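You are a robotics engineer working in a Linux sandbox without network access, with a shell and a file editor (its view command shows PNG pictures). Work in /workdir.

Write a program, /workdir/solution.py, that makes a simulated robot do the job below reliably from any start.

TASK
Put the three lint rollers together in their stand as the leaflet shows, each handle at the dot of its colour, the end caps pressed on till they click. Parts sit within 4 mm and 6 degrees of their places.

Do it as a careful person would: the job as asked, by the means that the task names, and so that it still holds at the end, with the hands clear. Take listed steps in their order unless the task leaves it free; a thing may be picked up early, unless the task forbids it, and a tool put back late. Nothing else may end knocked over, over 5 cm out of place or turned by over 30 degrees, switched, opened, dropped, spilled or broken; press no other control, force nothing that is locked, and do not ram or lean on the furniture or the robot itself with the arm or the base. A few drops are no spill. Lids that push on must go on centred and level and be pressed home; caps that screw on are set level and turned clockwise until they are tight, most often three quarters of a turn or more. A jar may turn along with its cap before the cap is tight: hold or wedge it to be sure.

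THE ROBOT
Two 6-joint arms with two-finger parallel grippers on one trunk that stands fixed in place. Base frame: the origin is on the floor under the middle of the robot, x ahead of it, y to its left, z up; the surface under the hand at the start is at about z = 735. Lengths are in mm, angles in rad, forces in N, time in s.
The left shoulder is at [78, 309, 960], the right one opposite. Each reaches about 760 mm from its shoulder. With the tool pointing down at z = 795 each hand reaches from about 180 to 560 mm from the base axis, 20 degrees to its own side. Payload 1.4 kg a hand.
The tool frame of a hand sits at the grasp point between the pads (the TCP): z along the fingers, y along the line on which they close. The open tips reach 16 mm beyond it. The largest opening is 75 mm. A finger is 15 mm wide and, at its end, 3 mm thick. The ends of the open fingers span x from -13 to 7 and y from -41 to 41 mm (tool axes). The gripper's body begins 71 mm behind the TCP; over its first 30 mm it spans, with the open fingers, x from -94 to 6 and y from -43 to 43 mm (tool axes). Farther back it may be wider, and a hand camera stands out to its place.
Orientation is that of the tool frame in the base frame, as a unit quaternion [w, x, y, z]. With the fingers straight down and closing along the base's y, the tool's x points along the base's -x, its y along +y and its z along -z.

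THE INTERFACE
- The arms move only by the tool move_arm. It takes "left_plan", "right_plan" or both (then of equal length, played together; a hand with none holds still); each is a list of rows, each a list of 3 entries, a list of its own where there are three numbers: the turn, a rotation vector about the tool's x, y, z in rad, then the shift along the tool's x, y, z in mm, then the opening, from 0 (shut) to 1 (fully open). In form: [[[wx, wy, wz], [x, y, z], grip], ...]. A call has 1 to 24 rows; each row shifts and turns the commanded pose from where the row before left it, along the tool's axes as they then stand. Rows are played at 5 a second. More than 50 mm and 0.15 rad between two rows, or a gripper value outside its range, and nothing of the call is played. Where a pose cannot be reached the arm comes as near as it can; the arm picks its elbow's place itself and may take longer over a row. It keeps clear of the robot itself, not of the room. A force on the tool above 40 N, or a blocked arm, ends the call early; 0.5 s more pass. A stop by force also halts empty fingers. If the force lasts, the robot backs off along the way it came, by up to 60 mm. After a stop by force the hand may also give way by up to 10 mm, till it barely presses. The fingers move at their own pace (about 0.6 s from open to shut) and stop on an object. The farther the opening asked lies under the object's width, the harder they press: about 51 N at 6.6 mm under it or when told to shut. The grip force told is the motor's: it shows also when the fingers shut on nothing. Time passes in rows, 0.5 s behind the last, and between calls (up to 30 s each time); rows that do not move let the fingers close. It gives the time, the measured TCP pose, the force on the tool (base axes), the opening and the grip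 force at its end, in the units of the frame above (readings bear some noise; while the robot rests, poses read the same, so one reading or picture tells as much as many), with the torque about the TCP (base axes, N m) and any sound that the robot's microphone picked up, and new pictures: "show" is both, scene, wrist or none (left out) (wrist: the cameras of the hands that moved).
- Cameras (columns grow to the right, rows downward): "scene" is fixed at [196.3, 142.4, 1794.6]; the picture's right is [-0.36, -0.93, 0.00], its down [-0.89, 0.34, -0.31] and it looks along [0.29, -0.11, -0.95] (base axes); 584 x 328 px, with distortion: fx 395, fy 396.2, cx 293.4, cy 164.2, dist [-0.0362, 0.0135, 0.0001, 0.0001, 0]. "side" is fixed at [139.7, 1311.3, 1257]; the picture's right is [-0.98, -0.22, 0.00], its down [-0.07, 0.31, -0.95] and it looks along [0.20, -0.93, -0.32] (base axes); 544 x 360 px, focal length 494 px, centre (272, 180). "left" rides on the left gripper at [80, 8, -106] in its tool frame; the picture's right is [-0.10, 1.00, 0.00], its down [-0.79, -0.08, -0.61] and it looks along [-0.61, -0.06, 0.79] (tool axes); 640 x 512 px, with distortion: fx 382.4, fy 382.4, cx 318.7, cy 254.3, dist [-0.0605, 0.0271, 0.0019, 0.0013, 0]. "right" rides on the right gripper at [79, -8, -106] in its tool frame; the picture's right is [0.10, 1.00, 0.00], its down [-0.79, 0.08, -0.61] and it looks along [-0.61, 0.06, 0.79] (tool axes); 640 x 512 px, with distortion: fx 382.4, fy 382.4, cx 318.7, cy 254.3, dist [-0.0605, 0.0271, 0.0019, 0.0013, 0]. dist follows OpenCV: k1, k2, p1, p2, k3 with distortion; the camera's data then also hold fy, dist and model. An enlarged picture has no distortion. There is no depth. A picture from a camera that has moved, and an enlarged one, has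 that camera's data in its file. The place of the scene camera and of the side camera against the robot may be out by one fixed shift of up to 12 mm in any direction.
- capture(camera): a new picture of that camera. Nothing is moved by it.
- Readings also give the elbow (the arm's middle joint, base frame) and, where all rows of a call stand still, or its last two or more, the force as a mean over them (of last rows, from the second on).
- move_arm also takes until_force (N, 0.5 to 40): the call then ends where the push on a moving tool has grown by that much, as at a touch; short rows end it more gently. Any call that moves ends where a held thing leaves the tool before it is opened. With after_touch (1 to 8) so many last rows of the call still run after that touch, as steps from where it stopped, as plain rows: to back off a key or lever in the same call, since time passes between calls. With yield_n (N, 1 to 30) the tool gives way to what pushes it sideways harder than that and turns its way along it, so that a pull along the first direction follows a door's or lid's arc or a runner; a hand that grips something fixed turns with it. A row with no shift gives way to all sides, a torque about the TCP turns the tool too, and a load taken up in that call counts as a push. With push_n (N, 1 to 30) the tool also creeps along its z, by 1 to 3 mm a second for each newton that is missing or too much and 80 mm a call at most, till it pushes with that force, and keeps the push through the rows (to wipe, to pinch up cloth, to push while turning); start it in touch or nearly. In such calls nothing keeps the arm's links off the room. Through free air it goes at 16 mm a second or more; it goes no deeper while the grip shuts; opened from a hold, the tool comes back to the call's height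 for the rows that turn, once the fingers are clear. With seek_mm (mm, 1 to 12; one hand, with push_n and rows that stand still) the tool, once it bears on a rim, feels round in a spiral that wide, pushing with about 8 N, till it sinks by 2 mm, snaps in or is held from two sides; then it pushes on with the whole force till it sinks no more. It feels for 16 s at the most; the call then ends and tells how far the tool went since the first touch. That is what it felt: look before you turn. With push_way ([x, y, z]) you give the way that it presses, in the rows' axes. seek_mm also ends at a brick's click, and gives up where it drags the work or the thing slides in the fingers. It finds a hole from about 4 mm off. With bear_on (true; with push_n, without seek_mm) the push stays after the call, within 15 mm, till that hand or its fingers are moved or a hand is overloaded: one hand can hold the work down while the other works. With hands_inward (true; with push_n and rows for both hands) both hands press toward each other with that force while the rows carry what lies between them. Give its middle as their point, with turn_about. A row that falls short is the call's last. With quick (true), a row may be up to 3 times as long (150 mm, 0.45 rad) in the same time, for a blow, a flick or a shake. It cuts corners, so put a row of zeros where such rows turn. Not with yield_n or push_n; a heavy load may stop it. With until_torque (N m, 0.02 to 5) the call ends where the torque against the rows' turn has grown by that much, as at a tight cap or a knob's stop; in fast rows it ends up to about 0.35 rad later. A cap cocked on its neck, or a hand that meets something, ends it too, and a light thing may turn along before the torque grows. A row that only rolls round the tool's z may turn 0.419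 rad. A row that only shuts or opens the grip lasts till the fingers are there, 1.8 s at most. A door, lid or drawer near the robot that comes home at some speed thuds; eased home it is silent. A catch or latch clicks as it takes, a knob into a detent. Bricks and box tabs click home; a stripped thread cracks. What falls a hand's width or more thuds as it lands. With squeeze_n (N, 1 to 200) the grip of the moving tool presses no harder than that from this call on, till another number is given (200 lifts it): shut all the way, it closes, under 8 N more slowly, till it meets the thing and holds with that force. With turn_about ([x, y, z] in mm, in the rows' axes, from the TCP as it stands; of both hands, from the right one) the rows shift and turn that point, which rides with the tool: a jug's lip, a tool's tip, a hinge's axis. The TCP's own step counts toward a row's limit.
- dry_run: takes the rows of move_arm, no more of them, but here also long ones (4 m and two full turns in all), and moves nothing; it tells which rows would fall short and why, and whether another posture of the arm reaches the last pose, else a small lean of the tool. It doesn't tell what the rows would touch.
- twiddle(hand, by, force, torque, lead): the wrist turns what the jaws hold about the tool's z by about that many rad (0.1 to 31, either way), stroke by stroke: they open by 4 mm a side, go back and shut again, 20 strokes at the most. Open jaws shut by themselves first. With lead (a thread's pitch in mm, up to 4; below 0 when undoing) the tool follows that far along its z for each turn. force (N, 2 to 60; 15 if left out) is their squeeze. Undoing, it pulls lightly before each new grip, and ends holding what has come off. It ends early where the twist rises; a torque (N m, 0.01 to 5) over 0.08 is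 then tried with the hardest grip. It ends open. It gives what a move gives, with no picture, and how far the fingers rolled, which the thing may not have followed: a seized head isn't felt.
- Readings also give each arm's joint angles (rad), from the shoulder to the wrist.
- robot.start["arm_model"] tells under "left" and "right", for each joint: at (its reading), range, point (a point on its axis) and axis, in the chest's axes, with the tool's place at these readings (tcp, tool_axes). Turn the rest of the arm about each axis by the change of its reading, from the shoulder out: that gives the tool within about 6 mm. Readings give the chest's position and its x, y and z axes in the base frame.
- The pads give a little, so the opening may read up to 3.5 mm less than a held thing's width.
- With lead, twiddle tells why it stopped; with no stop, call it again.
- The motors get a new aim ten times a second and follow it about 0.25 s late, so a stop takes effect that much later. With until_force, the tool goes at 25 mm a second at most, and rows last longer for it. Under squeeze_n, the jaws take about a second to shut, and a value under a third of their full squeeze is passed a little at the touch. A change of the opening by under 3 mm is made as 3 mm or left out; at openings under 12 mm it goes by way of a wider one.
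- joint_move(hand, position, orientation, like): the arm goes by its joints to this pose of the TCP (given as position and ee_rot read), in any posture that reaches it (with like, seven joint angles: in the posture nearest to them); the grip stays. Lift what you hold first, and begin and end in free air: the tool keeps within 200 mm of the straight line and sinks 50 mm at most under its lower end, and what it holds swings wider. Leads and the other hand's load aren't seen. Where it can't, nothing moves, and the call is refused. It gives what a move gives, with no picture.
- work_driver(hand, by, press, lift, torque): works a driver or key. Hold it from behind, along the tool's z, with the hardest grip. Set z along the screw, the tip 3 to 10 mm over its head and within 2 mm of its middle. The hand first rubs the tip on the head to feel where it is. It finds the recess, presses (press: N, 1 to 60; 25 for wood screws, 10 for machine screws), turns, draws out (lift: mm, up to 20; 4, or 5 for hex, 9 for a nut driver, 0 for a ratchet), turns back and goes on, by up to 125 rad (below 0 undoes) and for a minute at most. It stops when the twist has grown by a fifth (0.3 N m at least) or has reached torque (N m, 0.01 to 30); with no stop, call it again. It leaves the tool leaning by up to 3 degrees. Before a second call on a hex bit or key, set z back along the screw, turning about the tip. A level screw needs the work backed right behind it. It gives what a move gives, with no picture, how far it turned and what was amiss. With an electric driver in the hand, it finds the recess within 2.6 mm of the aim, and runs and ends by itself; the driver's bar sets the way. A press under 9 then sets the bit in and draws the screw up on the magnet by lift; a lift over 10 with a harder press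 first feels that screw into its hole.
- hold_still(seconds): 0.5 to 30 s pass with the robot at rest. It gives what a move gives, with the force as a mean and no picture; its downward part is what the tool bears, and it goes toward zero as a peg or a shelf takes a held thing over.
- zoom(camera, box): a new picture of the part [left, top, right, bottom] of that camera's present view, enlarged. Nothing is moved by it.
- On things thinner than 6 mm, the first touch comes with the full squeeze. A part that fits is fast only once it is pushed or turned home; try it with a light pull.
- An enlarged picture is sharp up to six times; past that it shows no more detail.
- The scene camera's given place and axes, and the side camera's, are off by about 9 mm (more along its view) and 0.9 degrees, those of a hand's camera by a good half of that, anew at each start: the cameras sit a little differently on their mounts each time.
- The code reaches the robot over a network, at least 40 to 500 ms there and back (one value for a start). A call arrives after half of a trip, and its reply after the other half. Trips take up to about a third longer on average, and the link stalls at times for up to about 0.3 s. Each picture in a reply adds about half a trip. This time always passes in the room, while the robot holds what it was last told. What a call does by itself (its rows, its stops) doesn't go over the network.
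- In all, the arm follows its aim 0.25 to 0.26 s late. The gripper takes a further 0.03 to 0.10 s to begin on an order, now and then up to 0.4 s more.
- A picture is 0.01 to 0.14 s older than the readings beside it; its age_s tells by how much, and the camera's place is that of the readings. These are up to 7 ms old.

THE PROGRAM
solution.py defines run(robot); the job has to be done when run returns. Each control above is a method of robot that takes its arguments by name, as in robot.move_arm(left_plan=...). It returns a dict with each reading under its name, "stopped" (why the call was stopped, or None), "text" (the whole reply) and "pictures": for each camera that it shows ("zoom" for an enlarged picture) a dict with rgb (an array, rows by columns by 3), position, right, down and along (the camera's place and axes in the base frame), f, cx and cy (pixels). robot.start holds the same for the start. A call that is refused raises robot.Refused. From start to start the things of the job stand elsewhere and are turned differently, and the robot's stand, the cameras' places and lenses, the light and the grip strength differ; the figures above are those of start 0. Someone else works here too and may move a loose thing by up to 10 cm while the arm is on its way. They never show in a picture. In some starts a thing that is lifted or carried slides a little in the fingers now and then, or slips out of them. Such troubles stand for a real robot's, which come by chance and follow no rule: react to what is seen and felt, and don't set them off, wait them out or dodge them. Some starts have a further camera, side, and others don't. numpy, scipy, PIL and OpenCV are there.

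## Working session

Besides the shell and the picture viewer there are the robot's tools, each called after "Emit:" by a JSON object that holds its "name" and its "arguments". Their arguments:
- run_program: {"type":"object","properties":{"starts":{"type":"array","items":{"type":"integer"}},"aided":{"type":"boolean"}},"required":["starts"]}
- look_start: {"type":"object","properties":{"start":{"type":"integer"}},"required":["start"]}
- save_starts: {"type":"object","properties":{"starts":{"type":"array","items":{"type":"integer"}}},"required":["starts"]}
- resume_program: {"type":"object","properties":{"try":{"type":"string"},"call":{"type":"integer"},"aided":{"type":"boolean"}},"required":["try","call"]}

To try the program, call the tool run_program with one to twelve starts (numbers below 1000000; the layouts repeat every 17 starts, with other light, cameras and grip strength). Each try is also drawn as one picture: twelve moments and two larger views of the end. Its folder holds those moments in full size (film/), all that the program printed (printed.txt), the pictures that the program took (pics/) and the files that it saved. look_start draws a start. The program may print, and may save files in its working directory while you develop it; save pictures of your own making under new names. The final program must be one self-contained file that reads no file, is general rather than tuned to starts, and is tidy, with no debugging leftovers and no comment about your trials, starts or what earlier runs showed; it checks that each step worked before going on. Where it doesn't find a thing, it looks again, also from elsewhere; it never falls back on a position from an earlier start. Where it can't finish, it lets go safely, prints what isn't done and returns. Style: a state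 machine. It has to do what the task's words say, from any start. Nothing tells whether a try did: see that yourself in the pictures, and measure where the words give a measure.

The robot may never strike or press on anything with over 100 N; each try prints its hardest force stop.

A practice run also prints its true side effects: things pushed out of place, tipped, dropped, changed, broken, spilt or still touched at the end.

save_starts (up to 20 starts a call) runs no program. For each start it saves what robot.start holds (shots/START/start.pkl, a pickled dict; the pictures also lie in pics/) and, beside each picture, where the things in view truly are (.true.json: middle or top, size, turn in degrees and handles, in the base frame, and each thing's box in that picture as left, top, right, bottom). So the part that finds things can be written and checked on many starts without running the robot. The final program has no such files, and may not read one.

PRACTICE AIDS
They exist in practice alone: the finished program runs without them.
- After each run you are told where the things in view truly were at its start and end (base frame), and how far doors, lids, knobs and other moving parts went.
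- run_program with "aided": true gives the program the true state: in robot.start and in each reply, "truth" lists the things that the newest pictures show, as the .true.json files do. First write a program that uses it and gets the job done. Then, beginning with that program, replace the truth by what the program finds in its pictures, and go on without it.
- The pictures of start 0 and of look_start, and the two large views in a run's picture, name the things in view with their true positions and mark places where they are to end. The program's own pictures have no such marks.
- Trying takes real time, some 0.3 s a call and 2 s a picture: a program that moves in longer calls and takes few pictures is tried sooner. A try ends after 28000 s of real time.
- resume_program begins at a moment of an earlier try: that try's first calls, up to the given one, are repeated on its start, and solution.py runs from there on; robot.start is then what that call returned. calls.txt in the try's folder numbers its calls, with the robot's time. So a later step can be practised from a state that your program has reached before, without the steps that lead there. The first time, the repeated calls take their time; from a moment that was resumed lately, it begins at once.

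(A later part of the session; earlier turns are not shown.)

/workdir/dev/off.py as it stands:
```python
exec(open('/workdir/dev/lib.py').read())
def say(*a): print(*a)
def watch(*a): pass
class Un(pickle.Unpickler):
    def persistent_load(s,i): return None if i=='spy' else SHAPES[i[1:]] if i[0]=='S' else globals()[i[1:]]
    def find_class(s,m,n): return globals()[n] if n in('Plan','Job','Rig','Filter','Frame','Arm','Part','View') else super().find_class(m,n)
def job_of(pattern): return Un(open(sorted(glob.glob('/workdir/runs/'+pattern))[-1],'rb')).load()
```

```bash
cd /workdir; cat dev/plans.py dev/build.py dev/log.py; (time python3 dev/plans.py 0 1 2 3 4 5 6 7 8) > tmp/pa.txt 2>&1 &
cd /workdir; (time python3 dev/plans.py 9 10 11 12 13 14 15 16) > tmp/pb.txt 2>&1; wait; cat tmp/pa.txt tmp/pb.txt | cut -c1-220 | tail -80
```

```text
# offline: plan every part of every layout from the true poses, in order
exec(open('/workdir/dev/off.py').read())
def true_job(s):
    class R: Refused=KeyError
    r=R();r.start=pickle.load(open(f'/workdir/shots/{s}/start.pkl','rb'));job=Job(r);rig=job.rig;seen={}
    for f in glob.glob(f'/workdir/shots/{s}/pics/*.true.json'):
        for t in json.load(open(f))['things']: seen[(t['name'],tuple(t['centre']))]=t
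    other=[]
    for t in seen.values():
        k,T=true_pose(t)
        if 'lint roller leaflet' in t['name']: k,T='leaflet',pose(rot((t['yaw']+90)*DEG*UP),[*t['centre'][:2],735])
        if k is None:
            if 'leaflet' not in t['name']: other.append(box(*[np.linspace(c-e/2,c+e/2,4) for c,e in zip(t['centre'],np.minimum(t['size'],60))]))
            continue
        p=[p for p in rig.parts if p.kind==k and p.lost][0];p.T=T;p.lost=False
        if k!='leaflet': rig.sightings+=[p.middle,p.pose[:3,3]]
    rig.clutter=np.vstack(other+[np.zeros((0,3))]);return job
def chain(job,part,limit=5):
    txt=''
    for n in range(limit):
        pl=job.planner();p=pl.plan()
        if p.arm is None: return txt+'NONE'+str(part.middle[:2].astype(int)),False
        g=part.pose@p.hold;txt+=f'{p.arm.name[0]}{p.merit:.0f}/p{np.degrees(np.arctan2(-g[2,0],-g[2,2])):.0f}'
        if p.rest is None and part.upright: return txt,True
        if p.rest is None:
            _,h,q=pl.raising(p.arm,g,part.pose,.1);T=p.arm.at_joints(q[-1])@h;part.T=resting(part.shape,T[:3,:3],T[:2,3]);txt+='^%.0f'%pitch_of(inv(h))
        else:
            rest=p.rest;axis=UP*np.round(rest[2,2]) if abs(rest[2,2])>0.5 else rest[:3,2]*(1,1,abs(rest[2,2])<0.12)
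            txt+='>' if abs(rest[2,2]-part.pose[2,2])<.1 else f'/t{np.degrees(np.arccos(min(1,rest[2,2]))):.0f}>'
            part.T=resting(part.shape,turn_onto(rest[:3,2],axis)@rest[:3,:3],apply(rest,part.shape.centre)[:2])
    return txt+'LOOP',False
def layout(s,drop=None,rng=None):
    job=true_job(s);rig=job.rig;out=[];t=time.time()
    for step,kind in enumerate(STEPS):
        parts=sorted([p for p in job.loose(kind) if not p.lost],key=lambda p:np.linalg.norm(p.middle-job.stand.middle))
        for k,part in enumerate(parts):
            if len(job.rollers[k])!=step: continue
            job.part,job.socket=part,k
            if drop is None: out.append(chain(job,part)[0])
            elif kind==drop and k==s%3:
                home=part.middle[:2]
                for n in range(4):
                    tilt,roll,_=(180,0,0) if kind=='cap' and n else RESTS[kind][kind!='handle']
                    while True:
                        spot=home+rng.random()*(job.stand.middle[:2]-home)+rng.normal(0,70,2)
                        part.T=resting(part.shape,rot(rng.uniform(0,6.3)*UP)@rot([0,tilt*DEG,0])@rot(roll*DEG*UP),spot)
                        if part.shape.gap(rig.obstacles(part),part.T)>1 and spot[0]>170: break
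                    out.append(chain(job,part)[0]+' |')
            part.T=job.place(KINDS[kind].seat);job.rollers[k].append(part)
    print(s,f'{time.time()-t:.0f}s',' '.join(out),flush=True)
if __name__=='__main__':
    drop=sys.argv[1] if sys.argv[1] in STEPS else None
    for s in map(int,sys.argv[1+bool(drop):]): layout(s,drop,np.random.default_rng(s))
import sys,glob,os,re
os.chdir('/workdir')
s=''.join(open(f).read() for f in sorted(glob.glob('src/*.py')))
if not sys.argv[1:]: s=re.sub(r'(?m)^ *(say|watch)\(.*\n','',s)
for f in sys.argv[1:]: s+='\n\n'+open(f).read()
compile(s,'solution.py','exec')
open('solution.py','w').write(s);print(len(s.splitlines()),'lines')
# ---- development only
import pickle,time,os,sys,traceback
np.set_printoptions(precision=2,suppress=True,linewidth=220)
LOG=open('dev.txt','w');SHOTS=[];CUR={}
def say(*a):
    print(*[f'{x:.2f}' if isinstance(x,(float,np.floating)) else x for x in a],file=LOG,flush=True)
def tw(d): return np.r_[d[:3],d[3:]/DEG]
class Spy:
    def __init__(s,robot): s.r=robot;s.start=robot.start;s.Refused=robot.Refused;s.n=0;s.t=0;s.truth=robot.start.get('truth');s.last=robot.start
    def __getattr__(s,name):
        def call(**k):
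            out=getattr(s.r,name)(**k);s.n+=1
            if 'truth' in out: s.truth=out['truth']
            if 'time' in out and 'left_position' in out: s.t=out['time'];s.last=out
            extra=[l for l in out['text'].split('\n') if not l.startswith(('stops so far','left_','right_','time','chest','left j','right j','truth'))] if name not in('capture','zoom') else []
            if out.get('stopped') or extra: say(f'   #{s.n} {name}',out.get('stopped'),'|',' '.join(extra)[:300])
            if out.get('pictures'): CUR['pic']=list(out['pictures'].values())[0]
            return out
        return call
_capture=Rig.capture
def capture(self,arm,*a,**k):
    v=_capture(self,arm,*a,**k);name=arm.name;v.n=self.robot.n;v.marks=[];v.pic=CUR['pic'];v.arm=name;v.opening=arm.opening;v.mount=arm.camera.T.copy();flush();SHOTS.append(v);return v
Rig.capture=capture
def flush():
    while SHOTS:
        v=SHOTS.pop();im=v.rgb.copy()
        for name,T,X,good in v.marks:
            for p in v.pixels(apply(T,X)): cv2.circle(im,(int(p[0]*8),int(p[1]*8)),7,(0,255,0) if good else (255,0,255),-1,cv2.LINE_AA,3)
        cv2.imwrite(f'v{v.n:04d}.jpg',im[...,::-1],[1,85])
        pickle.dump(dict(pic={**v.pic,'rgb':cv2.imencode('.png',v.rgb)[1]},marks=v.marks,arm=v.arm,opening=v.opening,mount=v.mount),open(f'v{v.n:04d}.pkl','wb'))
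_Fit=Fit.__init__
def fit_init(self,*a,**k):
    _Fit(self,*a,**k);CUR.setdefault('fits',[]).append(self)
Fit.__init__=fit_init
def name_of(r,p): return p.kind+str([q for q in r.parts if q.kind==p.kind].index(p))
def report(view,name,good):
    fits=CUR.get('fits',[])
    if not fits: return
    f=max(fits,key=lambda f:f.share)
    if hasattr(view,'marks'): view.marks.append((name,f.T,f.edges(f.T)[0],good))
    say(f'     v{getattr(view,"n",0)} {name} {good}',' '.join(f'[{f.count} {f.share:.2f} u{f.support:.2f} s{f.surprise:.0f}]' for f in fits),np.round(tw(untwist(inv(f.guess)@f.T)),1))
_see=Rig.see
def see(self,view,camera,part,*a,**k):
    CUR['fits']=[];good=_see(self,view,camera,part,*a,**k)
    if good is not None or CUR['fits'][0].expected>=30: report(view,name_of(self,part),good)
    return good
Rig.see=see
_sf=Rig.see_fingers
def see_fingers(self,view,arm):
    CUR['fits']=[];good=_sf(self,view,arm);report(view,'fingers',good);return good
Rig.see_fingers=see_fingers
def side(r,P,z=5,cam='side'):
    c=r.robot.start['pictures'].get(cam)
    if c is None: return
    d=np.array(P)-c['position'];H,W=c['rgb'].shape[:2]
    u=c['cx']+c['f']*(d@c['right'])/(d@c['along']);v=c['cy']+c['f']*(d@c['down'])/(d@c['along'])
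    u=np.clip(u,W/z/2,W-W/z/2-.01);v=np.clip(v,H/z/2,H-H/z/2-.01)
    p=r.robot.zoom(camera=cam,box=[float(b) for b in(u-W/z/2,v-H/z/2,u+W/z/2,v+H/z/2)])['pictures']['zoom']
    cv2.imwrite(f's{r.robot.n:04d}.jpg',p['rgb'][...,::-1])

def watch(r,P,z=4):
    state(r,JOB.arm,'  watch')
    if os.path.exists('/workdir/tmp/zoom'): side(r,P,z)
def state(r,a,tag):
    extra=''
    if a.held:
        h=a.held;extra=f'| in hand {np.round(apply(h.T,(0,0,KINDS[h.kind].pinches[0][0])),1)} a{np.degrees(np.arctan2(-h.T[0,2],-h.T[2,2])):.0f} tilt {np.degrees(np.arccos(min(1,h.pose[2,2]))):.1f}'
        if JOB.socket is not None and np.linalg.norm(JOB.place(0)[:2,3]-h.pose[:2,3])<30:
            z=JOB.height();extra+=f' off {np.round((h.pose-JOB.place(min(z,KINDS[h.kind].mouth)))[:2,3],1)} h{z:.1f}'
    if a.held and a.held.kind=='handle' and r.robot.truth:
        t=min((t for t in (r.robot.truth['things'] if isinstance(r.robot.truth,dict) else r.robot.truth) if 'centre' in t),key=lambda t:np.linalg.norm(t['centre']-a.held.middle));extra+=f' true {np.round(t["centre"]-a.held.middle,1)}'
    say(f'#{r.robot.n} t{r.robot.t}',tag,a.name[0],np.round(a.pose[:3,3]),'p%.0f'%np.degrees(np.arccos(-a.pose[2,2])),'o',a.opening,'g',r.robot.last[a.name+'_grip_force'],'F',a.force,extra)
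def traced(name):
    f=getattr(Job,name)
    def g(self):
        state(self.rig,self.arm,name.upper()+(' '+name_of(self.rig,self.part) if self.part else ''))
        if name in SNAP: snap(self,name)
        try: return f(self)
        except Trouble as t: say('!!!! TROUBLE',t);raise
    g.__name__=name;setattr(Job,name,g)
for _n in 'survey bring choose calibrate fetch raise_handle stand_handle release lift set_down put_back insert seat check recover finish search press give_up inspect'.split():
    if hasattr(Job,_n): traced(_n)
_plan=Planner.plan
def plan(self):
    t=time.process_time();p=_plan(self);g=None if p.hold is None else self.part.pose@p.hold;say('   plan',name_of(self.rig,self.part),np.round(self.part.middle),p.merit,p.arm and p.arm.name,'' if g is None else 'pitch %.0f yaw %.0f'%(np.degrees(np.arctan2(-g[2,0],-g[2,2])),np.degrees(heading(g[:3,1]))-90),'' if p.rest is None else np.round(p.rest[:3,3]),'cpu',time.process_time()-t);return p
Planner.plan=plan
_settle=Rig.settle
def settle(self,arm,point,target,*a,**k):
    n=self.robot.n;e=apply(arm.pose,point)-target;ok=_settle(self,arm,point,target,*a,**k);say('   settle',ok,(self.robot.n-n),np.round(e,1),'->',np.round(apply(arm.pose,point)-target,1));return ok
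Rig.settle=settle
_find=Rig.find
def find(self,view,camera,part):
    CUR['fits']=[];_find(self,view,camera,part);say('   find',name_of(self,part),not part.lost,np.round(part.middle),np.sort([round(f.share,2) for f in CUR['fits']])[::-1][:5])
Rig.find=find
_clutter=Rig.note_clutter
def note_clutter(self,view):
    _clutter(self,view);n=self.robot.n;cv2.imwrite(f'over{n:04d}.png',view.rgb[...,::-1]);pickle.dump(dict(f=view.f[0],cx=view.centre[0],cy=view.centre[1],T=camera_pose(self.robot.start['pictures']['scene']),T2=self.scene.pose),open(f'over{n:04d}.pkl','wb'))
    im=view.rgb.copy();C=inv(self.scene.pose)
    for p in view.pixels(apply(C,self.clutter)): cv2.circle(im,(int(p[0]),int(p[1])),3,(255,0,255),-1)
    for part in self.parts:
        if not part.lost:
            for p in view.pixels(apply(C@part.pose,part.shape.edges(inv(C@part.pose)[:3,3])[0])): cv2.circle(im,(int(p[0]),int(p[1])),2,(0,255,0),-1)
    cv2.imwrite(f'map{n:04d}.jpg',cv2.resize(im[...,::-1],None,fx=.6,fy=.6,interpolation=cv2.INTER_AREA))
Rig.note_clutter=note_clutter
SNAP=('choose','bring','insert','seat','recover','press','check','survey')
class Pk(pickle.Pickler):
    def persistent_id(s,o):
        if isinstance(o,Spy): return 'spy'
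        if isinstance(o,Shape): return 'S'+[k for k in SHAPES if SHAPES[k] is o][0]
        if isinstance(o,type) and globals().get(o.__name__) is o: return 'C'+o.__name__
class Un(pickle.Unpickler):
    def persistent_load(s,i): return s.spy if i=='spy' else SHAPES[i[1:]] if i[0]=='S' else globals()[i[1:]]
    def find_class(s,m,n): return globals()[n] if n in('Plan','Job','Rig','Filter','Frame','Arm','Part','View') else super().find_class(m,n)
def snap(job,name):
    try:
        with open(f'job{job.rig.robot.n:04d}_{name}.pkl','wb') as f: Pk(f).dump(job)
    except Exception as e: say('snap failed',repr(e)[:200])
def restore(robot):
    """resume: /workdir/tmp/resume names a job pickle"""
    path=open('/workdir/tmp/resume').read().strip();spy=Spy(robot);base=os.path.basename(path)
    spy.n=int(base[3:7]);spy.t=robot.start.get('time',0);spy.start=pickle.load(open(os.path.dirname(path)+'/first.pkl','rb'));spy.last=spy.start
    pickle.dump(spy.start,open('first.pkl','wb'))
    u=Un(open(path,'rb'));u.spy=spy;job=u.load()
    for a in job.rig.arms:
        if not hasattr(a,'bracket'): a.bracket=inv(a.nominal(np.delete(spy.start[a.name+'_joint angles'],2)))@camera_pose(spy.start['pictures'][a.name])
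    job.rig.sounds=getattr(job.rig,'sounds',[])
    return job,base[8:-4]
def run(robot):
    global JOB
    t0=time.time()
    try:
        if robot.start.get('time',1)>0:
            JOB,first=restore(robot)
            if 'experiment' in globals(): experiment(JOB)
            else: JOB.run(getattr(JOB,first))
        else:
            pickle.dump(robot.start,open('first.pkl','wb'));JOB=Job(Spy(robot));JOB.run(JOB.survey)
    except Exception: say(traceback.format_exc())
    flush();say('END real',time.time()-t0)
def side_check(job):
    """lateral offset (along the side picture's right) between the held part's foot and the support's top, by the side camera"""
    r=job.rig;part=job.part;c=r.robot.start['pictures'].get('side')
    if c is None: return
    side(r,part.pose[:3,3],6);v=View(CUR['pic']);cam=Frame(camera_pose(c));res=[]
    roller=job.rollers[job.socket];sup=roller[-1] if roller else None
    if sup is None: return
    f0=Fit(v,r.visible(v,cam,sup),inv(cam.pose)@sup.pose,sup.about(pose(p=sup.middle),15,1));C=sup.pose@inv(f0.T);cam=Frame(C)
    for p,z in((part,0),(roller[0],170) if part.kind!='refill' else (roller[1],79)):
        f=Fit(v,r.visible(v,cam,p),inv(C)@p.pose,p.about(pose(p=apply(p.pose,(0,0,z))),2.5,1));res.append((apply(f.T,(0,0,z))-apply(f.guess,(0,0,z)),f.count,f.share))
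    say('   SIDE err(right,down)',(res[0][0]-res[1][0])[:2],[(x[1],round(x[2],2)) for x in res],f0.share)
_nudge=Rig.nudge
def nudge(self,arm,move,*a,**k):
    q=arm.q.copy();r=_nudge(self,arm,move,*a,**k)
    if os.path.exists('/workdir/tmp/nudges'): say('     nudge',np.round(move/DEG,2),'got',np.round((arm.q-q)/DEG,2),'up',np.round(arm.leads[0]/DEG,2),'dn',np.round(arm.leads[1]/DEG,2))
    return r
Rig.nudge=nudge
0 19s l49/p15^40l47/p30 l49/p22^40l47/p22 l48/p22^40l47/p22 l43/p38 l44/p30 l45/p30 l42/p38 r35/p55 l43/p30 l39/p30 l39/p22 r49/p15>l40/p22
1 19s l48/p-0^40l47/p15 l47/p15^40l47/p15 l46/p-0^40l47/p15 l44/p22 l45/p15 l43/p22 l45/p15 l39/p38 l42/p38 l40/p15 l38/p15 l40/p15
2 12s l40/p22^40l48/p30 l49/p15^40l47/p30 l46/p15^40l46/p38 l45/p30 l37/p46 l42/p46 l43/p46 l41/p38 r42/p55 l37/p30 l39/p30 l28/p38
3 16s l47/p8^40l48/p22 l48/p15^40l48/p22 l47/p22^40l47/p22 l33/p15 l45/p30 l43/p30 l44/p30 l42/p22 r41/p55 l37/p30 l39/p22 l40/p22
4 18s l46/p8^40l48/p15 l48/p22^40l49/p15 l47/p22^40l48/p22 l44/p22 l44/p22 l44/p22 l45/p22 l44/p22 l45/p22 l40/p15 l40/p22 l40/p22
5 22s l38/p8>l48/p22^40l49/p15 l44/p-10^40l47/p15 l43/p-10^40l46/p15 l38/p38 l46/p22 l33/p8 l44/p22 l42/p22 l44/p22 l35/p22 l31/p8 l32/p15
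6 19s l43/p-0^40l48/p15 l48/p8^40l47/p15 l47/p15^40l47/p22 l43/p22 l40/p38 l45/p22 l46/p22 l42/p30 l41/p22 l39/p15 l39/p22 l40/p22
7 14s l35/p15^40l48/p22 l48/p15^40l47/p30 l48/p30^40l46/p30 l45/p30 l45/p30 l43/p38 l45/p30 l41/p30 r32/p55 l39/p22 l39/p30 l38/p30
8 16s l48/p8^40l49/p22 l49/p8^40l48/p22 l48/p15^40l47/p22 l45/p22 l43/p30 l44/p30 l45/p22 l41/p30 r44/p38 l40/p22 l36/p30 l39/p30

real	2m35.803s
user	2m34.385s
sys	0m0.142s
9 22s l41/p-20/t0>l48/p15 l48/p-0^40l48/p15 l45/p-0^40l47/p15 l42/p22 l44/p22 l41/p30 l45/p22 l43/p30 r44/p38 l37/p22 l40/p22 l38/p22
10 16s l47/p8^40l48/p22 l47/p8^40l47/p22 l48/p22^40l46/p22 l44/p22 l42/p30 l43/p30 l44/p22 l43/p22 l42/p22 l40/p22 l39/p22 l39/p22
11 27s l48/p0>l42/p-20/t0>l46/p15 l46/p-10^40l47/p15 l47/p-0^40l46/p22 l40/p22 l28/p8 l44/p22 l33/p-0 l44/p22 r45/p30 l37/p22 l37/p15 r38/p-28>l38/p22
12 27s l42/p-10^40l49/p15 l48/p-0^40l48/p15 l47/p-0^40l47/p15 l44/p22 l40/p-20>l41/p38 l41/p15 l45/p22 l43/p22 l42/p15 l38/p22 l39/p15 r41/p-28>l38/p15
13 21s l36/p-10^40l48/p15 l45/p-10^40l47/p15 l47/p-0^40l46/p15 l41/p22 l46/p22 l41/p22 l45/p15 l44/p22 r43/p46 l29/p8 l40/p15 l38/p-28>l38/p22
14 26s l41/p-10^40l49/p15 l44/p-10^40l47/p15 l46/p-10^40l47/p22 l45/p22 l28/p8 l39/p-20>l42/p30 l44/p22 l44/p22 r44/p30 l40/p15 r28/p-28>l35/p15 l39/p30
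15 16s l49/p15^40l48/p22 l49/p8^40l49/p22 l47/p8^40l48/p15 l43/p30 l44/p22 l46/p22 l43/p38 l43/p30 l43/p38 l40/p22 l39/p22 l40/p22
16 33s l33/p-20/t0>l46/p15 l49/p15^40l48/p15 l47/p-0^40l47/p15 r45/p30 l45/p22 l35/p-20>l45/p22 r30/p46 r40/p38 l43/p22 r39/p22 l28/p-20>l38/p15 l40/p15

real	3m9.031s
user	3m5.148s
sys	0m0.166s
```

```bash
cd /workdir; mkdir -p tmp/bak8; cp src/*.py tmp/bak8/; python3 dev/build.py; grep -n "say(\|watch(" solution.py; python3 -m pyflakes solution.py 2>&1 | head; head -40 solution.py
```

```text
1873 lines
python3.13: No module named pyflakes
"""Puts three lint rollers together in their stand: handles, spools, refills, end caps.

Every part is found and followed by fitting its known shape to the edges in the pictures.
One Kalman filter holds the places of the parts and the errors of the arms and cameras.
Lengths are in mm; poses are 4 x 4 matrices; a twist is (shift, rotation vector).
"""
import collections
import contextlib
import functools
import itertools
import re

import cv2
import numpy as np
from scipy.linalg import block_diag, eigvalsh
from scipy.spatial import ConvexHull
from scipy.spatial.transform import Rotation

TABLE = 735.0
AREA = ((160, 830), (-340, 660))
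OPEN = 75.0
STEPS = ("handle", "spool", "refill", "cap")
UP = np.array([0.0, 0.0, 1.0])
DOWN = np.diag([-1.0, 1.0, -1.0])
DEG = np.pi / 180
RNG = np.random.default_rng(0)


# ---------------------------------------------------------------- geometry

def rot(vector):
    return cv2.Rodrigues(np.asarray(vector, float))[0]


def rotvec(matrix):
    return Rotation.from_matrix(matrix).as_rotvec()


def pose(R=np.eye(3), p=(0, 0, 0)):
    T = np.eye(4)
```

Emit:
{"name": "run_program", "arguments": {"starts": [1000,1001,1002,1003,1004,1005,1006,1007,1008,1009,1010,1011]}}

```text
start 1000: the program ran to its end; ended at 1380 s after 989 calls; force stops 0; side effects: none; picture: runs/049_start1000/film.png
truly, at the start (base frame, mm): roller stand middle [393.0, 132.0, 758.0], turned -91.0 degrees; red roller handle middle [372.0, 357.0, 744.0], turned -95.0 degrees; roller spool middle [290.0, 193.0, 774.0], turned 3.0 degrees; sticky refill middle [393.0, -124.0, 772.0], turned 51.0 degrees; yellow roller handle middle [334.0, 421.0, 744.0], turned -89.0 degrees; roller spool middle [207.0, 309.0, 774.0], turned -8.0 degrees; sticky refill middle [288.0, 111.0, 772.0], turned 99.0 degrees; blue roller handle middle [373.0, 283.0, 744.0], turned -90.0 degrees; roller spool middle [227.0, 118.0, 774.0], turned 8.0 degrees; sticky refill middle [521.0, -160.0, 772.0], turned 142.0 degrees; roller end cap middle [329.0, -50.0, 741.0], turned 74.0 degrees; roller end cap middle [186.0, -10.0, 741.0], turned 91.0 degrees; roller end cap middle [318.0, -228.0, 741.0], turned 154.0 degrees; conditioner bottle middle [430.0, -290.0, 774.0], turned -96.0 degrees; pot lid middle [350.0, -300.0, 740.0], turned -90.0 degrees; pot lid middle [275.0, -300.0, 740.0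], turned -90.0 degrees
truly, at the end (base frame, mm): roller stand middle [393.0, 132.0, 758.0], turned -91.0 degrees; red roller handle middle [401.0, 204.0, 828.0], turned -90.0 degrees; roller spool middle [402.0, 204.0, 864.0], turned 63.0 degrees; sticky refill middle [400.0, 132.0, 865.0], turned 52.0 degrees; yellow roller handle middle [400.0, 132.0, 828.0], turned -91.0 degrees; roller spool middle [399.0, 60.0, 864.0], turned 2.0 degrees; sticky refill middle [402.0, 203.0, 865.0], turned 173.0 degrees; blue roller handle middle [399.0, 60.0, 828.0], turned -92.0 degrees; roller spool middle [400.0, 132.0, 864.0], turned 9.0 degrees; sticky refill middle [400.0, 61.0, 865.0], turned 98.0 degrees; roller end cap middle [401.0, 204.0, 911.0], turned 118.0 degrees; roller end cap middle [400.0, 132.0, 911.0], turned 91.0 degrees; roller end cap middle [399.0, 60.0, 911.0], turned -177.0 degrees; toothbrush handle middle [260.0, -660.0, 770.0], turned -90.0 degrees; night cream pot middle [255.0, -513.0, 750.0], turned -90.0 degrees; lip balm middle [255.0, -730.0, 766.0], turned -90.0 degrees
Trouble: a handle did not turn between the fingers
Trouble: the handle has slipped out of the fingers
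Trouble: no light hold on the rod
Trouble: no light hold on the rod
All three rollers are together in their stand.

start 1001: the program ran to its end; ended at 1216 s after 711 calls; force stops 0; side effects: none; picture: runs/049_start1001/film.png
truly, at the start (base frame, mm): roller stand middle [479.0, 189.0, 758.0], turned -127.0 degrees; red roller handle middle [460.0, 412.0, 744.0], turned -88.0 degrees; roller spool middle [342.0, 289.0, 774.0], turned -4.0 degrees; sticky refill middle [540.0, -95.0, 772.0], turned 49.0 degrees; yellow roller handle middle [428.0, 474.0, 744.0], turned -95.0 degrees; roller spool middle [330.0, 122.0, 774.0], turned 59.0 degrees; sticky refill middle [293.0, -76.0, 772.0], turned 88.0 degrees; blue roller handle middle [491.0, 348.0, 744.0], turned -89.0 degrees; roller spool middle [452.0, -72.0, 774.0], turned 136.0 degrees; sticky refill middle [439.0, -158.0, 772.0], turned -107.0 degrees; roller end cap middle [516.0, 3.0, 741.0], turned 12.0 degrees; roller end cap middle [327.0, 29.0, 741.0], turned -117.0 degrees; roller end cap middle [326.0, -168.0, 741.0], turned -144.0 degrees; pot lid middle [375.0, -250.0, 740.0], turned -90.0 degrees; bottle cap middle [375.0, -320.0, 747.0], turned -90.0 degrees; pot lid middle [450.0, -250.0, 740.0], turned -90.0 degrees
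truly, at the end (base frame, mm): roller stand middle [479.0, 189.0, 758.0], turned -127.0 degrees; red roller handle middle [527.0, 242.0, 828.0], turned -127.0 degrees; roller spool middle [484.0, 184.0, 864.0], turned 28.0 degrees; sticky refill middle [527.0, 243.0, 865.0], turned 58.0 degrees; yellow roller handle middle [485.0, 184.0, 828.0], turned -127.0 degrees; roller spool middle [528.0, 242.0, 864.0], turned 110.0 degrees; sticky refill middle [484.0, 184.0, 865.0], turned 171.0 degrees; blue roller handle middle [442.0, 126.0, 828.0], turned -127.0 degrees; roller spool middle [442.0, 126.0, 864.0], turned 157.0 degrees; sticky refill middle [443.0, 126.0, 865.0], turned -80.0 degrees; roller end cap middle [527.0, 242.0, 911.0], turned 20.0 degrees; roller end cap middle [485.0, 184.0, 911.0], turned -49.0 degrees; roller end cap middle [442.0, 126.0, 911.0], turned -91.0 degrees; toothbrush handle middle [360.0, -610.0, 770.0], turned -90.0 degrees; lip balm middle [355.0, -680.0, 766.0], turned -90.0 degrees; night cream pot middle [355.0, -463.0, 750.0], turned -90.0 degrees
Trouble: the handle has slipped out of the fingers
All three rollers are together in their stand.

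start 1002: the program ran to its end; ended at 1129 s after 663 calls; force stops 0; side effects: none; picture: runs/049_start1002/film.png
truly, at the start (base frame, mm): roller stand middle [351.0, 170.0, 758.0], turned 85.0 degrees; red roller handle middle [370.0, 405.0, 744.0], turned -86.0 degrees; roller spool middle [201.0, 351.0, 774.0], turned 69.0 degrees; sticky refill middle [259.0, 272.0, 772.0], turned 11.0 degrees; yellow roller handle middle [360.0, 469.0, 744.0], turned -93.0 degrees; roller spool middle [448.0, 83.0, 774.0], turned -94.0 degrees; sticky refill middle [404.0, -138.0, 772.0], turned 16.0 degrees; blue roller handle middle [349.0, 341.0, 744.0], turned -95.0 degrees; roller spool middle [401.0, -5.0, 774.0], turned 180.0 degrees; sticky refill middle [230.0, 152.0, 772.0], turned 84.0 degrees; roller end cap middle [293.0, -5.0, 741.0], turned 157.0 degrees; roller end cap middle [212.0, 41.0, 741.0], turned -164.0 degrees; roller end cap middle [286.0, -144.0, 741.0], turned -161.0 degrees; pot lid middle [275.0, -250.0, 740.0], turned -90.0 degrees; pot lid middle [350.0, -250.0, 740.0], turned -90.0 degrees; conditioner bottle middle [430.0, -240.0, 774.0], turned -96.0 degrees
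truly, at the end (base frame, mm): roller stand middle [351.0, 170.0, 758.0], turned 85.0 degrees; red roller handle middle [336.0, 99.0, 828.0], turned -95.0 degrees; roller spool middle [349.0, 242.0, 864.0], turned -42.0 degrees; sticky refill middle [343.0, 171.0, 865.0], turned 5.0 degrees; yellow roller handle middle [342.0, 170.0, 828.0], turned -95.0 degrees; roller spool middle [336.0, 98.0, 864.0], turned -87.0 degrees; sticky refill middle [349.0, 241.0, 865.0], turned -5.0 degrees; blue roller handle middle [349.0, 242.0, 828.0], turned -96.0 degrees; roller spool middle [343.0, 171.0, 864.0], turned -170.0 degrees; sticky refill middle [335.0, 98.0, 865.0], turned 122.0 degrees; roller end cap middle [349.0, 242.0, 911.0], turned -136.0 degrees; roller end cap middle [336.0, 99.0, 911.0], turned 85.0 degrees; roller end cap middle [342.0, 170.0, 911.0], turned -106.0 degrees; toothbrush handle middle [260.0, -610.0, 770.0], turned -90.0 degrees; lip balm middle [255.0, -680.0, 766.0], turned -90.0 degrees; night cream pot middle [255.0, -463.0, 750.0], turned -90.0 degrees
Trouble: a handle is not where it was
Trouble: a cap is not where it was
All three rollers are together in their stand.

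start 1003: the program ran to its end; ended at 1321 s after 825 calls; force stops 0; side effects: none; picture: runs/049_start1003/film.png
truly, at the start (base frame, mm): roller stand middle [540.0, 132.0, 758.0], turned 100.0 degrees; red roller handle middle [515.0, 408.0, 744.0], turned -90.0 degrees; roller spool middle [437.0, 156.0, 774.0], turned 160.0 degrees; sticky refill middle [397.0, -49.0, 772.0], turned -113.0 degrees; yellow roller handle middle [511.0, 469.0, 744.0], turned -86.0 degrees; roller spool middle [403.0, 247.0, 774.0], turned 26.0 degrees; sticky refill middle [356.0, -175.0, 772.0], turned -139.0 degrees; blue roller handle middle [489.0, 329.0, 744.0], turned -80.0 degrees; roller spool middle [485.0, -71.0, 774.0], turned 125.0 degrees; sticky refill middle [651.0, -181.0, 772.0], turned 52.0 degrees; roller end cap middle [428.0, 74.0, 741.0], turned -88.0 degrees; roller end cap middle [356.0, 47.0, 741.0], turned 1.0 degrees; roller end cap middle [562.0, -148.0, 741.0], turned 170.0 degrees; pot lid middle [425.0, -250.0, 740.0], turned -90.0 degrees; bottle cap middle [425.0, -320.0, 747.0], turned -90.0 degrees; pot lid middle [500.0, -250.0, 740.0], turned -90.0 degrees
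truly, at the end (base frame, mm): roller stand middle [540.0, 132.0, 758.0], turned 100.0 degrees; red roller handle middle [544.0, 60.0, 828.0], turned -80.0 degrees; roller spool middle [544.0, 60.0, 864.0], turned -175.0 degrees; sticky refill middle [543.0, 60.0, 865.0], turned -59.0 degrees; yellow roller handle middle [532.0, 131.0, 828.0], turned -81.0 degrees; roller spool middle [533.0, 131.0, 864.0], turned 17.0 degrees; sticky refill middle [521.0, 201.0, 865.0], turned -54.0 degrees; blue roller handle middle [520.0, 202.0, 828.0], turned -80.0 degrees; roller spool middle [521.0, 202.0, 864.0], turned 150.0 degrees; sticky refill middle [533.0, 131.0, 865.0], turned 107.0 degrees; roller end cap middle [544.0, 60.0, 911.0], turned -108.0 degrees; roller end cap middle [532.0, 131.0, 911.0], turned 71.0 degrees; roller end cap middle [520.0, 202.0, 911.0], turned 165.0 degrees; toothbrush handle middle [410.0, -610.0, 770.0], turned -90.0 degrees; lip balm middle [405.0, -680.0, 766.0], turned -90.0 degrees; night cream pot middle [405.0, -463.0, 750.0], turned -90.0 degrees
truly, parts that move: light switch rocker turns from -7 (shut) to 7 (open) degrees: 7 at the start, 7 to 7 on the way, 7 at the end
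Trouble: a handle is not where it was
Trouble: a handle did not turn between the fingers
Trouble: a handle did not turn between the fingers
All three rollers are together in their stand.

start 1004: the program ran to its end; ended at 816 s after 555 calls; force stops 0; side effects: none; picture: runs/049_start1004/film.png
truly, at the start (base frame, mm): roller stand middle [373.0, 239.0, 758.0], turned 107.0 degrees; red roller handle middle [489.0, 460.0, 744.0], turned -90.0 degrees; roller spool middle [265.0, 407.0, 774.0], turned -128.0 degrees; sticky refill middle [519.0, -129.0, 772.0], turned 146.0 degrees; yellow roller handle middle [374.0, 517.0, 744.0], turned -94.0 degrees; roller spool middle [483.0, 261.0, 774.0], turned 14.0 degrees; sticky refill middle [241.0, -60.0, 772.0], turned -10.0 degrees; blue roller handle middle [401.0, 398.0, 744.0], turned -92.0 degrees; roller spool middle [426.0, 74.0, 774.0], turned -22.0 degrees; sticky refill middle [482.0, -4.0, 772.0], turned 2.0 degrees; roller end cap middle [260.0, 11.0, 741.0], turned 116.0 degrees; roller end cap middle [380.0, 3.0, 741.0], turned -63.0 degrees; roller end cap middle [398.0, -104.0, 741.0], turned -89.0 degrees; pot lid middle [325.0, -200.0, 740.0], turned -90.0 degrees; pot lid middle [400.0, -200.0, 740.0], turned -90.0 degrees; bottle cap middle [325.0, -270.0, 747.0], turned -90.0 degrees
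truly, at the end (base frame, mm): roller stand middle [373.0, 239.0, 758.0], turned 107.0 degrees; red roller handle middle [385.0, 168.0, 828.0], turned -73.0 degrees; roller spool middle [345.0, 306.0, 864.0], turned 157.0 degrees; sticky refill middle [345.0, 305.0, 865.0], turned 177.0 degrees; yellow roller handle middle [365.0, 237.0, 828.0], turned -74.0 degrees; roller spool middle [385.0, 168.0, 864.0], turned 49.0 degrees; sticky refill middle [367.0, 237.0, 865.0], turned 113.0 degrees; blue roller handle middle [344.0, 306.0, 828.0], turned -73.0 degrees; roller spool middle [366.0, 237.0, 864.0], turned -2.0 degrees; sticky refill middle [384.0, 168.0, 865.0], turned 19.0 degrees; roller end cap middle [365.0, 237.0, 911.0], turned -168.0 degrees; roller end cap middle [385.0, 168.0, 911.0], turned -47.0 degrees; roller end cap middle [344.0, 306.0, 911.0], turned -42.0 degrees; toothbrush handle middle [310.0, -560.0, 770.0], turned -90.0 degrees; lip balm middle [305.0, -630.0, 766.0], turned -90.0 degrees; night cream pot middle [305.0, -413.0, 750.0], turned -90.0 degrees
Trouble: the handle has slipped out of the fingers
All three rollers are together in their stand.

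start 1005: the program ran to its end; ended at 867 s after 608 calls; force stops 0; side effects: none; picture: runs/049_start1005/film.png
truly, at the start (base frame, mm): roller stand middle [557.0, 119.0, 758.0], turned -89.0 degrees; red roller handle middle [497.0, 352.0, 744.0], turned -92.0 degrees; roller spool middle [595.0, -44.0, 774.0], turned 9.0 degrees; sticky refill middle [537.0, -119.0, 772.0], turned 89.0 degrees; yellow roller handle middle [507.0, 415.0, 744.0], turned -95.0 degrees; roller spool middle [427.0, 141.0, 774.0], turned 32.0 degrees; sticky refill middle [368.0, -54.0, 772.0], turned -88.0 degrees; blue roller handle middle [528.0, 278.0, 744.0], turned -94.0 degrees; roller spool middle [387.0, 59.0, 774.0], turned -170.0 degrees; sticky refill middle [479.0, -183.0, 772.0], turned -22.0 degrees; roller end cap middle [477.0, -17.0, 741.0], turned -172.0 degrees; roller end cap middle [456.0, -93.0, 741.0], turned -105.0 degrees; roller end cap middle [379.0, -228.0, 741.0], turned -66.0 degrees; pot lid middle [425.0, -300.0, 740.0], turned -90.0 degrees; bottle cap middle [425.0, -370.0, 747.0], turned -90.0 degrees; pot lid middle [500.0, -300.0, 740.0], turned -90.0 degrees
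truly, at the end (base frame, mm): roller stand middle [557.0, 119.0, 758.0], turned -89.0 degrees; red roller handle middle [563.0, 192.0, 828.0], turned -89.0 degrees; roller spool middle [565.0, 119.0, 864.0], turned 10.0 degrees; sticky refill middle [564.0, 191.0, 865.0], turned 135.0 degrees; yellow roller handle middle [565.0, 119.0, 828.0], turned -89.0 degrees; roller spool middle [563.0, 192.0, 864.0], turned 52.0 degrees; sticky refill middle [565.0, 119.0, 865.0], turned 1.0 degrees; blue roller handle middle [566.0, 48.0, 828.0], turned -88.0 degrees; roller spool middle [566.0, 48.0, 864.0], turned -140.0 degrees; sticky refill middle [566.0, 47.0, 865.0], turned 10.0 degrees; roller end cap middle [563.0, 192.0, 911.0], turned 144.0 degrees; roller end cap middle [565.0, 119.0, 911.0], turned -88.0 degrees; roller end cap middle [566.0, 48.0, 911.0], turned -19.0 degrees; night cream pot middle [405.0, -513.0, 750.0], turned -90.0 degrees; toothbrush handle middle [410.0, -660.0, 770.0], turned -90.0 degrees; bottle cap middle [425.0, -435.0, 747.0], turned -90.0 degrees
Trouble: a handle did not turn between the fingers
All three rollers are together in their stand.

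start 1006: the program ran to its end; ended at 1392 s after 890 calls; force stops 0; side effects: none; picture: runs/049_start1006/film.png
truly, at the start (base frame, mm): roller stand middle [485.0, 210.0, 758.0], turned -90.0 degrees; red roller handle middle [476.0, 458.0, 744.0], turned -91.0 degrees; roller spool middle [399.0, 320.0, 774.0], turned 65.0 degrees; sticky refill middle [395.0, 226.0, 772.0], turned 161.0 degrees; yellow roller handle middle [477.0, 524.0, 744.0], turned -91.0 degrees; roller spool middle [559.0, 260.0, 774.0], turned -91.0 degrees; sticky refill middle [438.0, -96.0, 772.0], turned 146.0 degrees; blue roller handle middle [477.0, 387.0, 744.0], turned -87.0 degrees; roller spool middle [311.0, 189.0, 774.0], turned 163.0 degrees; sticky refill middle [611.0, -146.0, 772.0], turned -160.0 degrees; roller end cap middle [399.0, 143.0, 741.0], turned 32.0 degrees; roller end cap middle [312.0, 72.0, 741.0], turned 119.0 degrees; roller end cap middle [359.0, -53.0, 741.0], turned -33.0 degrees; pot lid middle [375.0, -200.0, 740.0], turned -90.0 degrees; pot lid middle [450.0, -200.0, 740.0], turned -90.0 degrees; bottle cap middle [375.0, -270.0, 747.0], turned -90.0 degrees
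truly, at the end (base frame, mm): roller stand middle [485.0, 210.0, 758.0], turned -90.0 degrees; red roller handle middle [493.0, 282.0, 828.0], turned -91.0 degrees; roller spool middle [493.0, 211.0, 864.0], turned 52.0 degrees; sticky refill middle [493.0, 282.0, 865.0], turned 162.0 degrees; yellow roller handle middle [493.0, 211.0, 828.0], turned -90.0 degrees; roller spool middle [493.0, 282.0, 864.0], turned -113.0 degrees; sticky refill middle [492.0, 211.0, 865.0], turned 162.0 degrees; blue roller handle middle [493.0, 138.0, 828.0], turned -90.0 degrees; roller spool middle [493.0, 138.0, 864.0], turned -140.0 degrees; sticky refill middle [493.0, 138.0, 865.0], turned -86.0 degrees; roller end cap middle [493.0, 282.0, 911.0], turned 32.0 degrees; roller end cap middle [493.0, 211.0, 911.0], turned -166.0 degrees; roller end cap middle [493.0, 138.0, 911.0], turned -5.0 degrees; toothbrush handle middle [360.0, -560.0, 770.0], turned -90.0 degrees; lip balm middle [355.0, -630.0, 766.0], turned -90.0 degrees; night cream pot middle [355.0, -413.0, 750.0], turned -90.0 degrees
Trouble: a handle did not turn between the fingers
Trouble: a handle is not where it was
Trouble: the handle has slipped out of the fingers
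Trouble: a handle is not where it was
Trouble: a handle is not where it was
All three rollers are together in their stand.

start 1007: the program ran to its end; ended at 1090 s after 701 calls; force stops 0; side effects: none; picture: runs/049_start1007/film.png
truly, at the start (base frame, mm): roller stand middle [460.0, 251.0, 758.0], turned 43.0 degrees; red roller handle middle [496.0, 460.0, 744.0], turned -93.0 degrees; roller spool middle [302.0, 287.0, 774.0], turned -22.0 degrees; sticky refill middle [479.0, -69.0, 772.0], turned 29.0 degrees; yellow roller handle middle [487.0, 518.0, 744.0], turned -93.0 degrees; roller spool middle [321.0, 405.0, 774.0], turned 117.0 degrees; sticky refill middle [536.0, 0.0, 772.0], turned -102.0 degrees; blue roller handle middle [468.0, 395.0, 744.0], turned -91.0 degrees; roller spool middle [297.0, -14.0, 774.0], turned -30.0 degrees; sticky refill middle [452.0, 18.0, 772.0], turned 136.0 degrees; roller end cap middle [456.0, 108.0, 741.0], turned 179.0 degrees; roller end cap middle [332.0, 58.0, 741.0], turned -19.0 degrees; roller end cap middle [389.0, -75.0, 741.0], turned 51.0 degrees; pot lid middle [375.0, -200.0, 740.0], turned -90.0 degrees; pot lid middle [450.0, -200.0, 740.0], turned -90.0 degrees; bottle cap middle [375.0, -270.0, 747.0], turned -90.0 degrees
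truly, at the end (base frame, mm): roller stand middle [460.0, 251.0, 758.0], turned 43.0 degrees; red roller handle middle [401.0, 208.0, 828.0], turned -137.0 degrees; roller spool middle [401.0, 208.0, 864.0], turned 36.0 degrees; sticky refill middle [507.0, 306.0, 865.0], turned 74.0 degrees; yellow roller handle middle [455.0, 256.0, 828.0], turned -137.0 degrees; roller spool middle [454.0, 257.0, 864.0], turned 38.0 degrees; sticky refill middle [453.0, 257.0, 865.0], turned -59.0 degrees; blue roller handle middle [508.0, 305.0, 828.0], turned -137.0 degrees; roller spool middle [508.0, 305.0, 864.0], turned 56.0 degrees; sticky refill middle [400.0, 208.0, 865.0], turned 150.0 degrees; roller end cap middle [401.0, 208.0, 911.0], turned -169.0 degrees; roller end cap middle [454.0, 256.0, 911.0], turned 69.0 degrees; roller end cap middle [508.0, 305.0, 911.0], turned 109.0 degrees; toothbrush handle middle [360.0, -560.0, 770.0], turned -90.0 degrees; lip balm middle [355.0, -630.0, 766.0], turned -90.0 degrees; night cream pot middle [355.0, -413.0, 750.0], turned -90.0 degrees
Trouble: the handle has slipped out of the fingers
Trouble: the handle has slipped out of the fingers
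All three rollers are together in their stand.

start 1008: the program ran to its end; ended at 882 s after 607 calls; force stops 0; side effects: none; picture: runs/049_start1008/film.png
truly, at the start (base frame, mm): roller stand middle [399.0, 223.0, 758.0], turned -90.0 degrees; red roller handle middle [341.0, 451.0, 744.0], turned -90.0 degrees; roller spool middle [193.0, 484.0, 774.0], turned -105.0 degrees; sticky refill middle [290.0, 278.0, 772.0], turned -137.0 degrees; yellow roller handle middle [322.0, 521.0, 744.0], turned -95.0 degrees; roller spool middle [422.0, -1.0, 774.0], turned -83.0 degrees; sticky refill middle [332.0, 38.0, 772.0], turned 0.0 degrees; blue roller handle middle [319.0, 376.0, 744.0], turned -93.0 degrees; roller spool middle [238.0, 208.0, 774.0], turned -45.0 degrees; sticky refill middle [446.0, -72.0, 772.0], turned -31.0 degrees; roller end cap middle [307.0, 109.0, 741.0], turned -158.0 degrees; roller end cap middle [233.0, 38.0, 741.0], turned -67.0 degrees; roller end cap middle [238.0, -137.0, 741.0], turned -16.0 degrees; pot lid middle [275.0, -200.0, 740.0], turned -90.0 degrees; pot lid middle [350.0, -200.0, 740.0], turned -90.0 degrees; conditioner bottle middle [430.0, -190.0, 774.0], turned -96.0 degrees
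truly, at the end (base frame, mm): roller stand middle [399.0, 223.0, 758.0], turned -90.0 degrees; red roller handle middle [407.0, 295.0, 828.0], turned -90.0 degrees; roller spool middle [408.0, 151.0, 864.0], turned 132.0 degrees; sticky refill middle [406.0, 294.0, 865.0], turned -63.0 degrees; yellow roller handle middle [407.0, 223.0, 828.0], turned -89.0 degrees; roller spool middle [407.0, 224.0, 864.0], turned -43.0 degrees; sticky refill middle [406.0, 224.0, 865.0], turned 0.0 degrees; blue roller handle middle [408.0, 151.0, 828.0], turned -90.0 degrees; roller spool middle [407.0, 295.0, 864.0], turned 43.0 degrees; sticky refill middle [408.0, 151.0, 865.0], turned -15.0 degrees; roller end cap middle [407.0, 295.0, 911.0], turned -83.0 degrees; roller end cap middle [407.0, 223.0, 911.0], turned 8.0 degrees; roller end cap middle [408.0, 151.0, 911.0], turned 45.0 degrees; toothbrush handle middle [260.0, -560.0, 770.0], turned -90.0 degrees; lip balm middle [255.0, -630.0, 766.0], turned -90.0 degrees; night cream pot middle [255.0, -413.0, 750.0], turned -90.0 degrees
Trouble: a refill is not where it was
All three rollers are together in their stand.

start 1009: the program ran to its end; ended at 763 s after 545 calls; force stops 0; side effects: none; picture: runs/049_start1009/film.png
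truly, at the start (base frame, mm): roller stand middle [465.0, 294.0, 758.0], turned -79.0 degrees; red roller handle middle [410.0, 512.0, 744.0], turned -88.0 degrees; roller spool middle [269.0, 319.0, 774.0], turned 161.0 degrees; sticky refill middle [363.0, 127.0, 772.0], turned -70.0 degrees; yellow roller handle middle [418.0, 571.0, 744.0], turned -88.0 degrees; roller spool middle [315.0, -86.0, 774.0], turned 91.0 degrees; sticky refill middle [268.0, 178.0, 772.0], turned 119.0 degrees; blue roller handle middle [385.0, 457.0, 744.0], turned -90.0 degrees; roller spool middle [243.0, 424.0, 774.0], turned 145.0 degrees; sticky refill middle [455.0, 83.0, 772.0], turned 46.0 degrees; roller end cap middle [355.0, 261.0, 741.0], turned -94.0 degrees; roller end cap middle [462.0, 3.0, 741.0], turned -79.0 degrees; roller end cap middle [289.0, 70.0, 741.0], turned 115.0 degrees; pot lid middle [325.0, -150.0, 740.0], turned -90.0 degrees; pot lid middle [400.0, -150.0, 740.0], turned -90.0 degrees; bottle cap middle [325.0, -220.0, 747.0], turned -90.0 degrees
truly, at the end (base frame, mm): roller stand middle [465.0, 294.0, 758.0], turned -79.0 degrees; red roller handle middle [458.0, 367.0, 828.0], turned -79.0 degrees; roller spool middle [459.0, 367.0, 864.0], turned 102.0 degrees; sticky refill middle [458.0, 367.0, 865.0], turned -33.0 degrees; yellow roller handle middle [473.0, 296.0, 828.0], turned -79.0 degrees; roller spool middle [487.0, 225.0, 864.0], turned 146.0 degrees; sticky refill middle [486.0, 224.0, 865.0], turned 156.0 degrees; blue roller handle middle [487.0, 225.0, 828.0], turned -78.0 degrees; roller spool middle [473.0, 296.0, 864.0], turned 63.0 degrees; sticky refill middle [473.0, 295.0, 865.0], turned 88.0 degrees; roller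 end cap middle [458.0, 367.0, 911.0], turned -22.0 degrees; roller end cap middle [487.0, 225.0, 911.0], turned -76.0 degrees; roller end cap middle [473.0, 296.0, 911.0], turned -172.0 degrees; lip balm middle [305.0, -580.0, 766.0], turned -90.0 degrees; toothbrush handle middle [310.0, -510.0, 770.0], turned -90.0 degrees; night cream pot middle [305.0, -363.0, 750.0], turned -90.0 degrees
Trouble: the left arm was stopped on its way: stopped in row 8 (left hand): the held thing left the tool; the commanded pose is now the measured one
All three rollers are together in their stand.

start 1010: the program ran to its end; ended at 840 s after 615 calls; force stops 0; side effects: none; picture: runs/049_start1010/film.png
truly, at the start (base frame, mm): roller stand middle [557.0, 195.0, 758.0], turned -82.0 degrees; red roller handle middle [480.0, 407.0, 744.0], turned -91.0 degrees; roller spool middle [448.0, 131.0, 774.0], turned 101.0 degrees; sticky refill middle [358.0, 126.0, 772.0], turned 24.0 degrees; yellow roller handle middle [527.0, 472.0, 744.0], turned -97.0 degrees; roller spool middle [382.0, 340.0, 774.0], turned 98.0 degrees; sticky refill middle [733.0, -119.0, 772.0], turned 77.0 degrees; blue roller handle middle [510.0, 346.0, 744.0], turned -89.0 degrees; roller spool middle [357.0, -97.0, 774.0], turned -43.0 degrees; sticky refill middle [440.0, -38.0, 772.0], turned -60.0 degrees; roller end cap middle [468.0, 39.0, 741.0], turned 105.0 degrees; roller end cap middle [383.0, 41.0, 741.0], turned 73.0 degrees; roller end cap middle [351.0, -165.0, 741.0], turned 85.0 degrees; pot lid middle [425.0, -250.0, 740.0], turned -90.0 degrees; bottle cap middle [425.0, -320.0, 747.0], turned -90.0 degrees; pot lid middle [500.0, -250.0, 740.0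], turned -90.0 degrees
truly, at the end (base frame, mm): roller stand middle [557.0, 195.0, 758.0], turned -82.0 degrees; red roller handle middle [555.0, 268.0, 828.0], turned -82.0 degrees; roller spool middle [556.0, 268.0, 864.0], turned 125.0 degrees; sticky refill middle [556.0, 267.0, 865.0], turned 107.0 degrees; yellow roller handle middle [564.0, 197.0, 828.0], turned -82.0 degrees; roller spool middle [564.0, 196.0, 864.0], turned 105.0 degrees; sticky refill middle [575.0, 126.0, 865.0], turned 113.0 degrees; blue roller handle middle [574.0, 125.0, 828.0], turned -82.0 degrees; roller spool middle [575.0, 125.0, 864.0], turned 15.0 degrees; sticky refill middle [564.0, 196.0, 865.0], turned -6.0 degrees; roller end cap middle [555.0, 268.0, 911.0], turned 127.0 degrees; roller end cap middle [564.0, 196.0, 911.0], turned 111.0 degrees; roller end cap middle [574.0, 125.0, 911.0], turned 153.0 degrees; toothbrush handle middle [410.0, -610.0, 770.0], turned -90.0 degrees; night cream pot middle [405.0, -463.0, 750.0], turned -90.0 degrees; lip balm middle [405.0, -680.0, 766.0], turned -90.0 degrees
Trouble: the handle has slipped out of the fingers
All three rollers are together in their stand.

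start 1011: the program ran to its end; ended at 1045 s after 656 calls; force stops 0; side effects: none; picture: runs/049_start1011/film.png
truly, at the start (base frame, mm): roller stand middle [480.0, 132.0, 758.0], turned -96.0 degrees; red roller handle middle [476.0, 358.0, 744.0], turned -92.0 degrees; roller spool middle [309.0, 313.0, 774.0], turned -113.0 degrees; sticky refill middle [378.0, 124.0, 772.0], turned 101.0 degrees; yellow roller handle middle [482.0, 424.0, 744.0], turned -90.0 degrees; roller spool middle [312.0, 58.0, 774.0], turned 55.0 degrees; sticky refill middle [492.0, -166.0, 772.0], turned -2.0 degrees; blue roller handle middle [457.0, 294.0, 744.0], turned -92.0 degrees; roller spool middle [319.0, -148.0, 774.0], turned -83.0 degrees; sticky refill middle [517.0, -81.0, 772.0], turned 2.0 degrees; roller end cap middle [383.0, -85.0, 741.0], turned 58.0 degrees; roller end cap middle [421.0, -199.0, 741.0], turned 80.0 degrees; roller end cap middle [297.0, -243.0, 741.0], turned -12.0 degrees; pot lid middle [375.0, -300.0, 740.0], turned -90.0 degrees; pot lid middle [450.0, -300.0, 740.0], turned -90.0 degrees; bottle cap middle [375.0, -370.0, 747.0], turned -90.0 degrees
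truly, at the end (base frame, mm): roller stand middle [480.0, 132.0, 758.0], turned -96.0 degrees; red roller handle middle [495.0, 203.0, 828.0], turned -96.0 degrees; roller spool middle [488.0, 131.0, 864.0], turned 177.0 degrees; sticky refill middle [495.0, 203.0, 865.0], turned 127.0 degrees; yellow roller handle middle [488.0, 131.0, 828.0], turned -96.0 degrees; roller spool middle [496.0, 203.0, 864.0], turned 81.0 degrees; sticky refill middle [480.0, 60.0, 865.0], turned 53.0 degrees; blue roller handle middle [480.0, 60.0, 828.0], turned -95.0 degrees; roller spool middle [480.0, 60.0, 864.0], turned 21.0 degrees; sticky refill middle [488.0, 130.0, 865.0], turned 27.0 degrees; roller end cap middle [495.0, 203.0, 911.0], turned 96.0 degrees; roller end cap middle [488.0, 131.0, 911.0], turned 133.0 degrees; roller end cap middle [480.0, 60.0, 911.0], turned -64.0 degrees; toothbrush handle middle [360.0, -660.0, 770.0], turned -90.0 degrees; night cream pot middle [355.0, -513.0, 750.0], turned -90.0 degrees; lip balm middle [355.0, -730.0, 766.0], turned -90.0 degrees
Trouble: the handle has slipped out of the fingers
Trouble: a handle did not turn between the fingers
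All three rollers are together in their stand.
```

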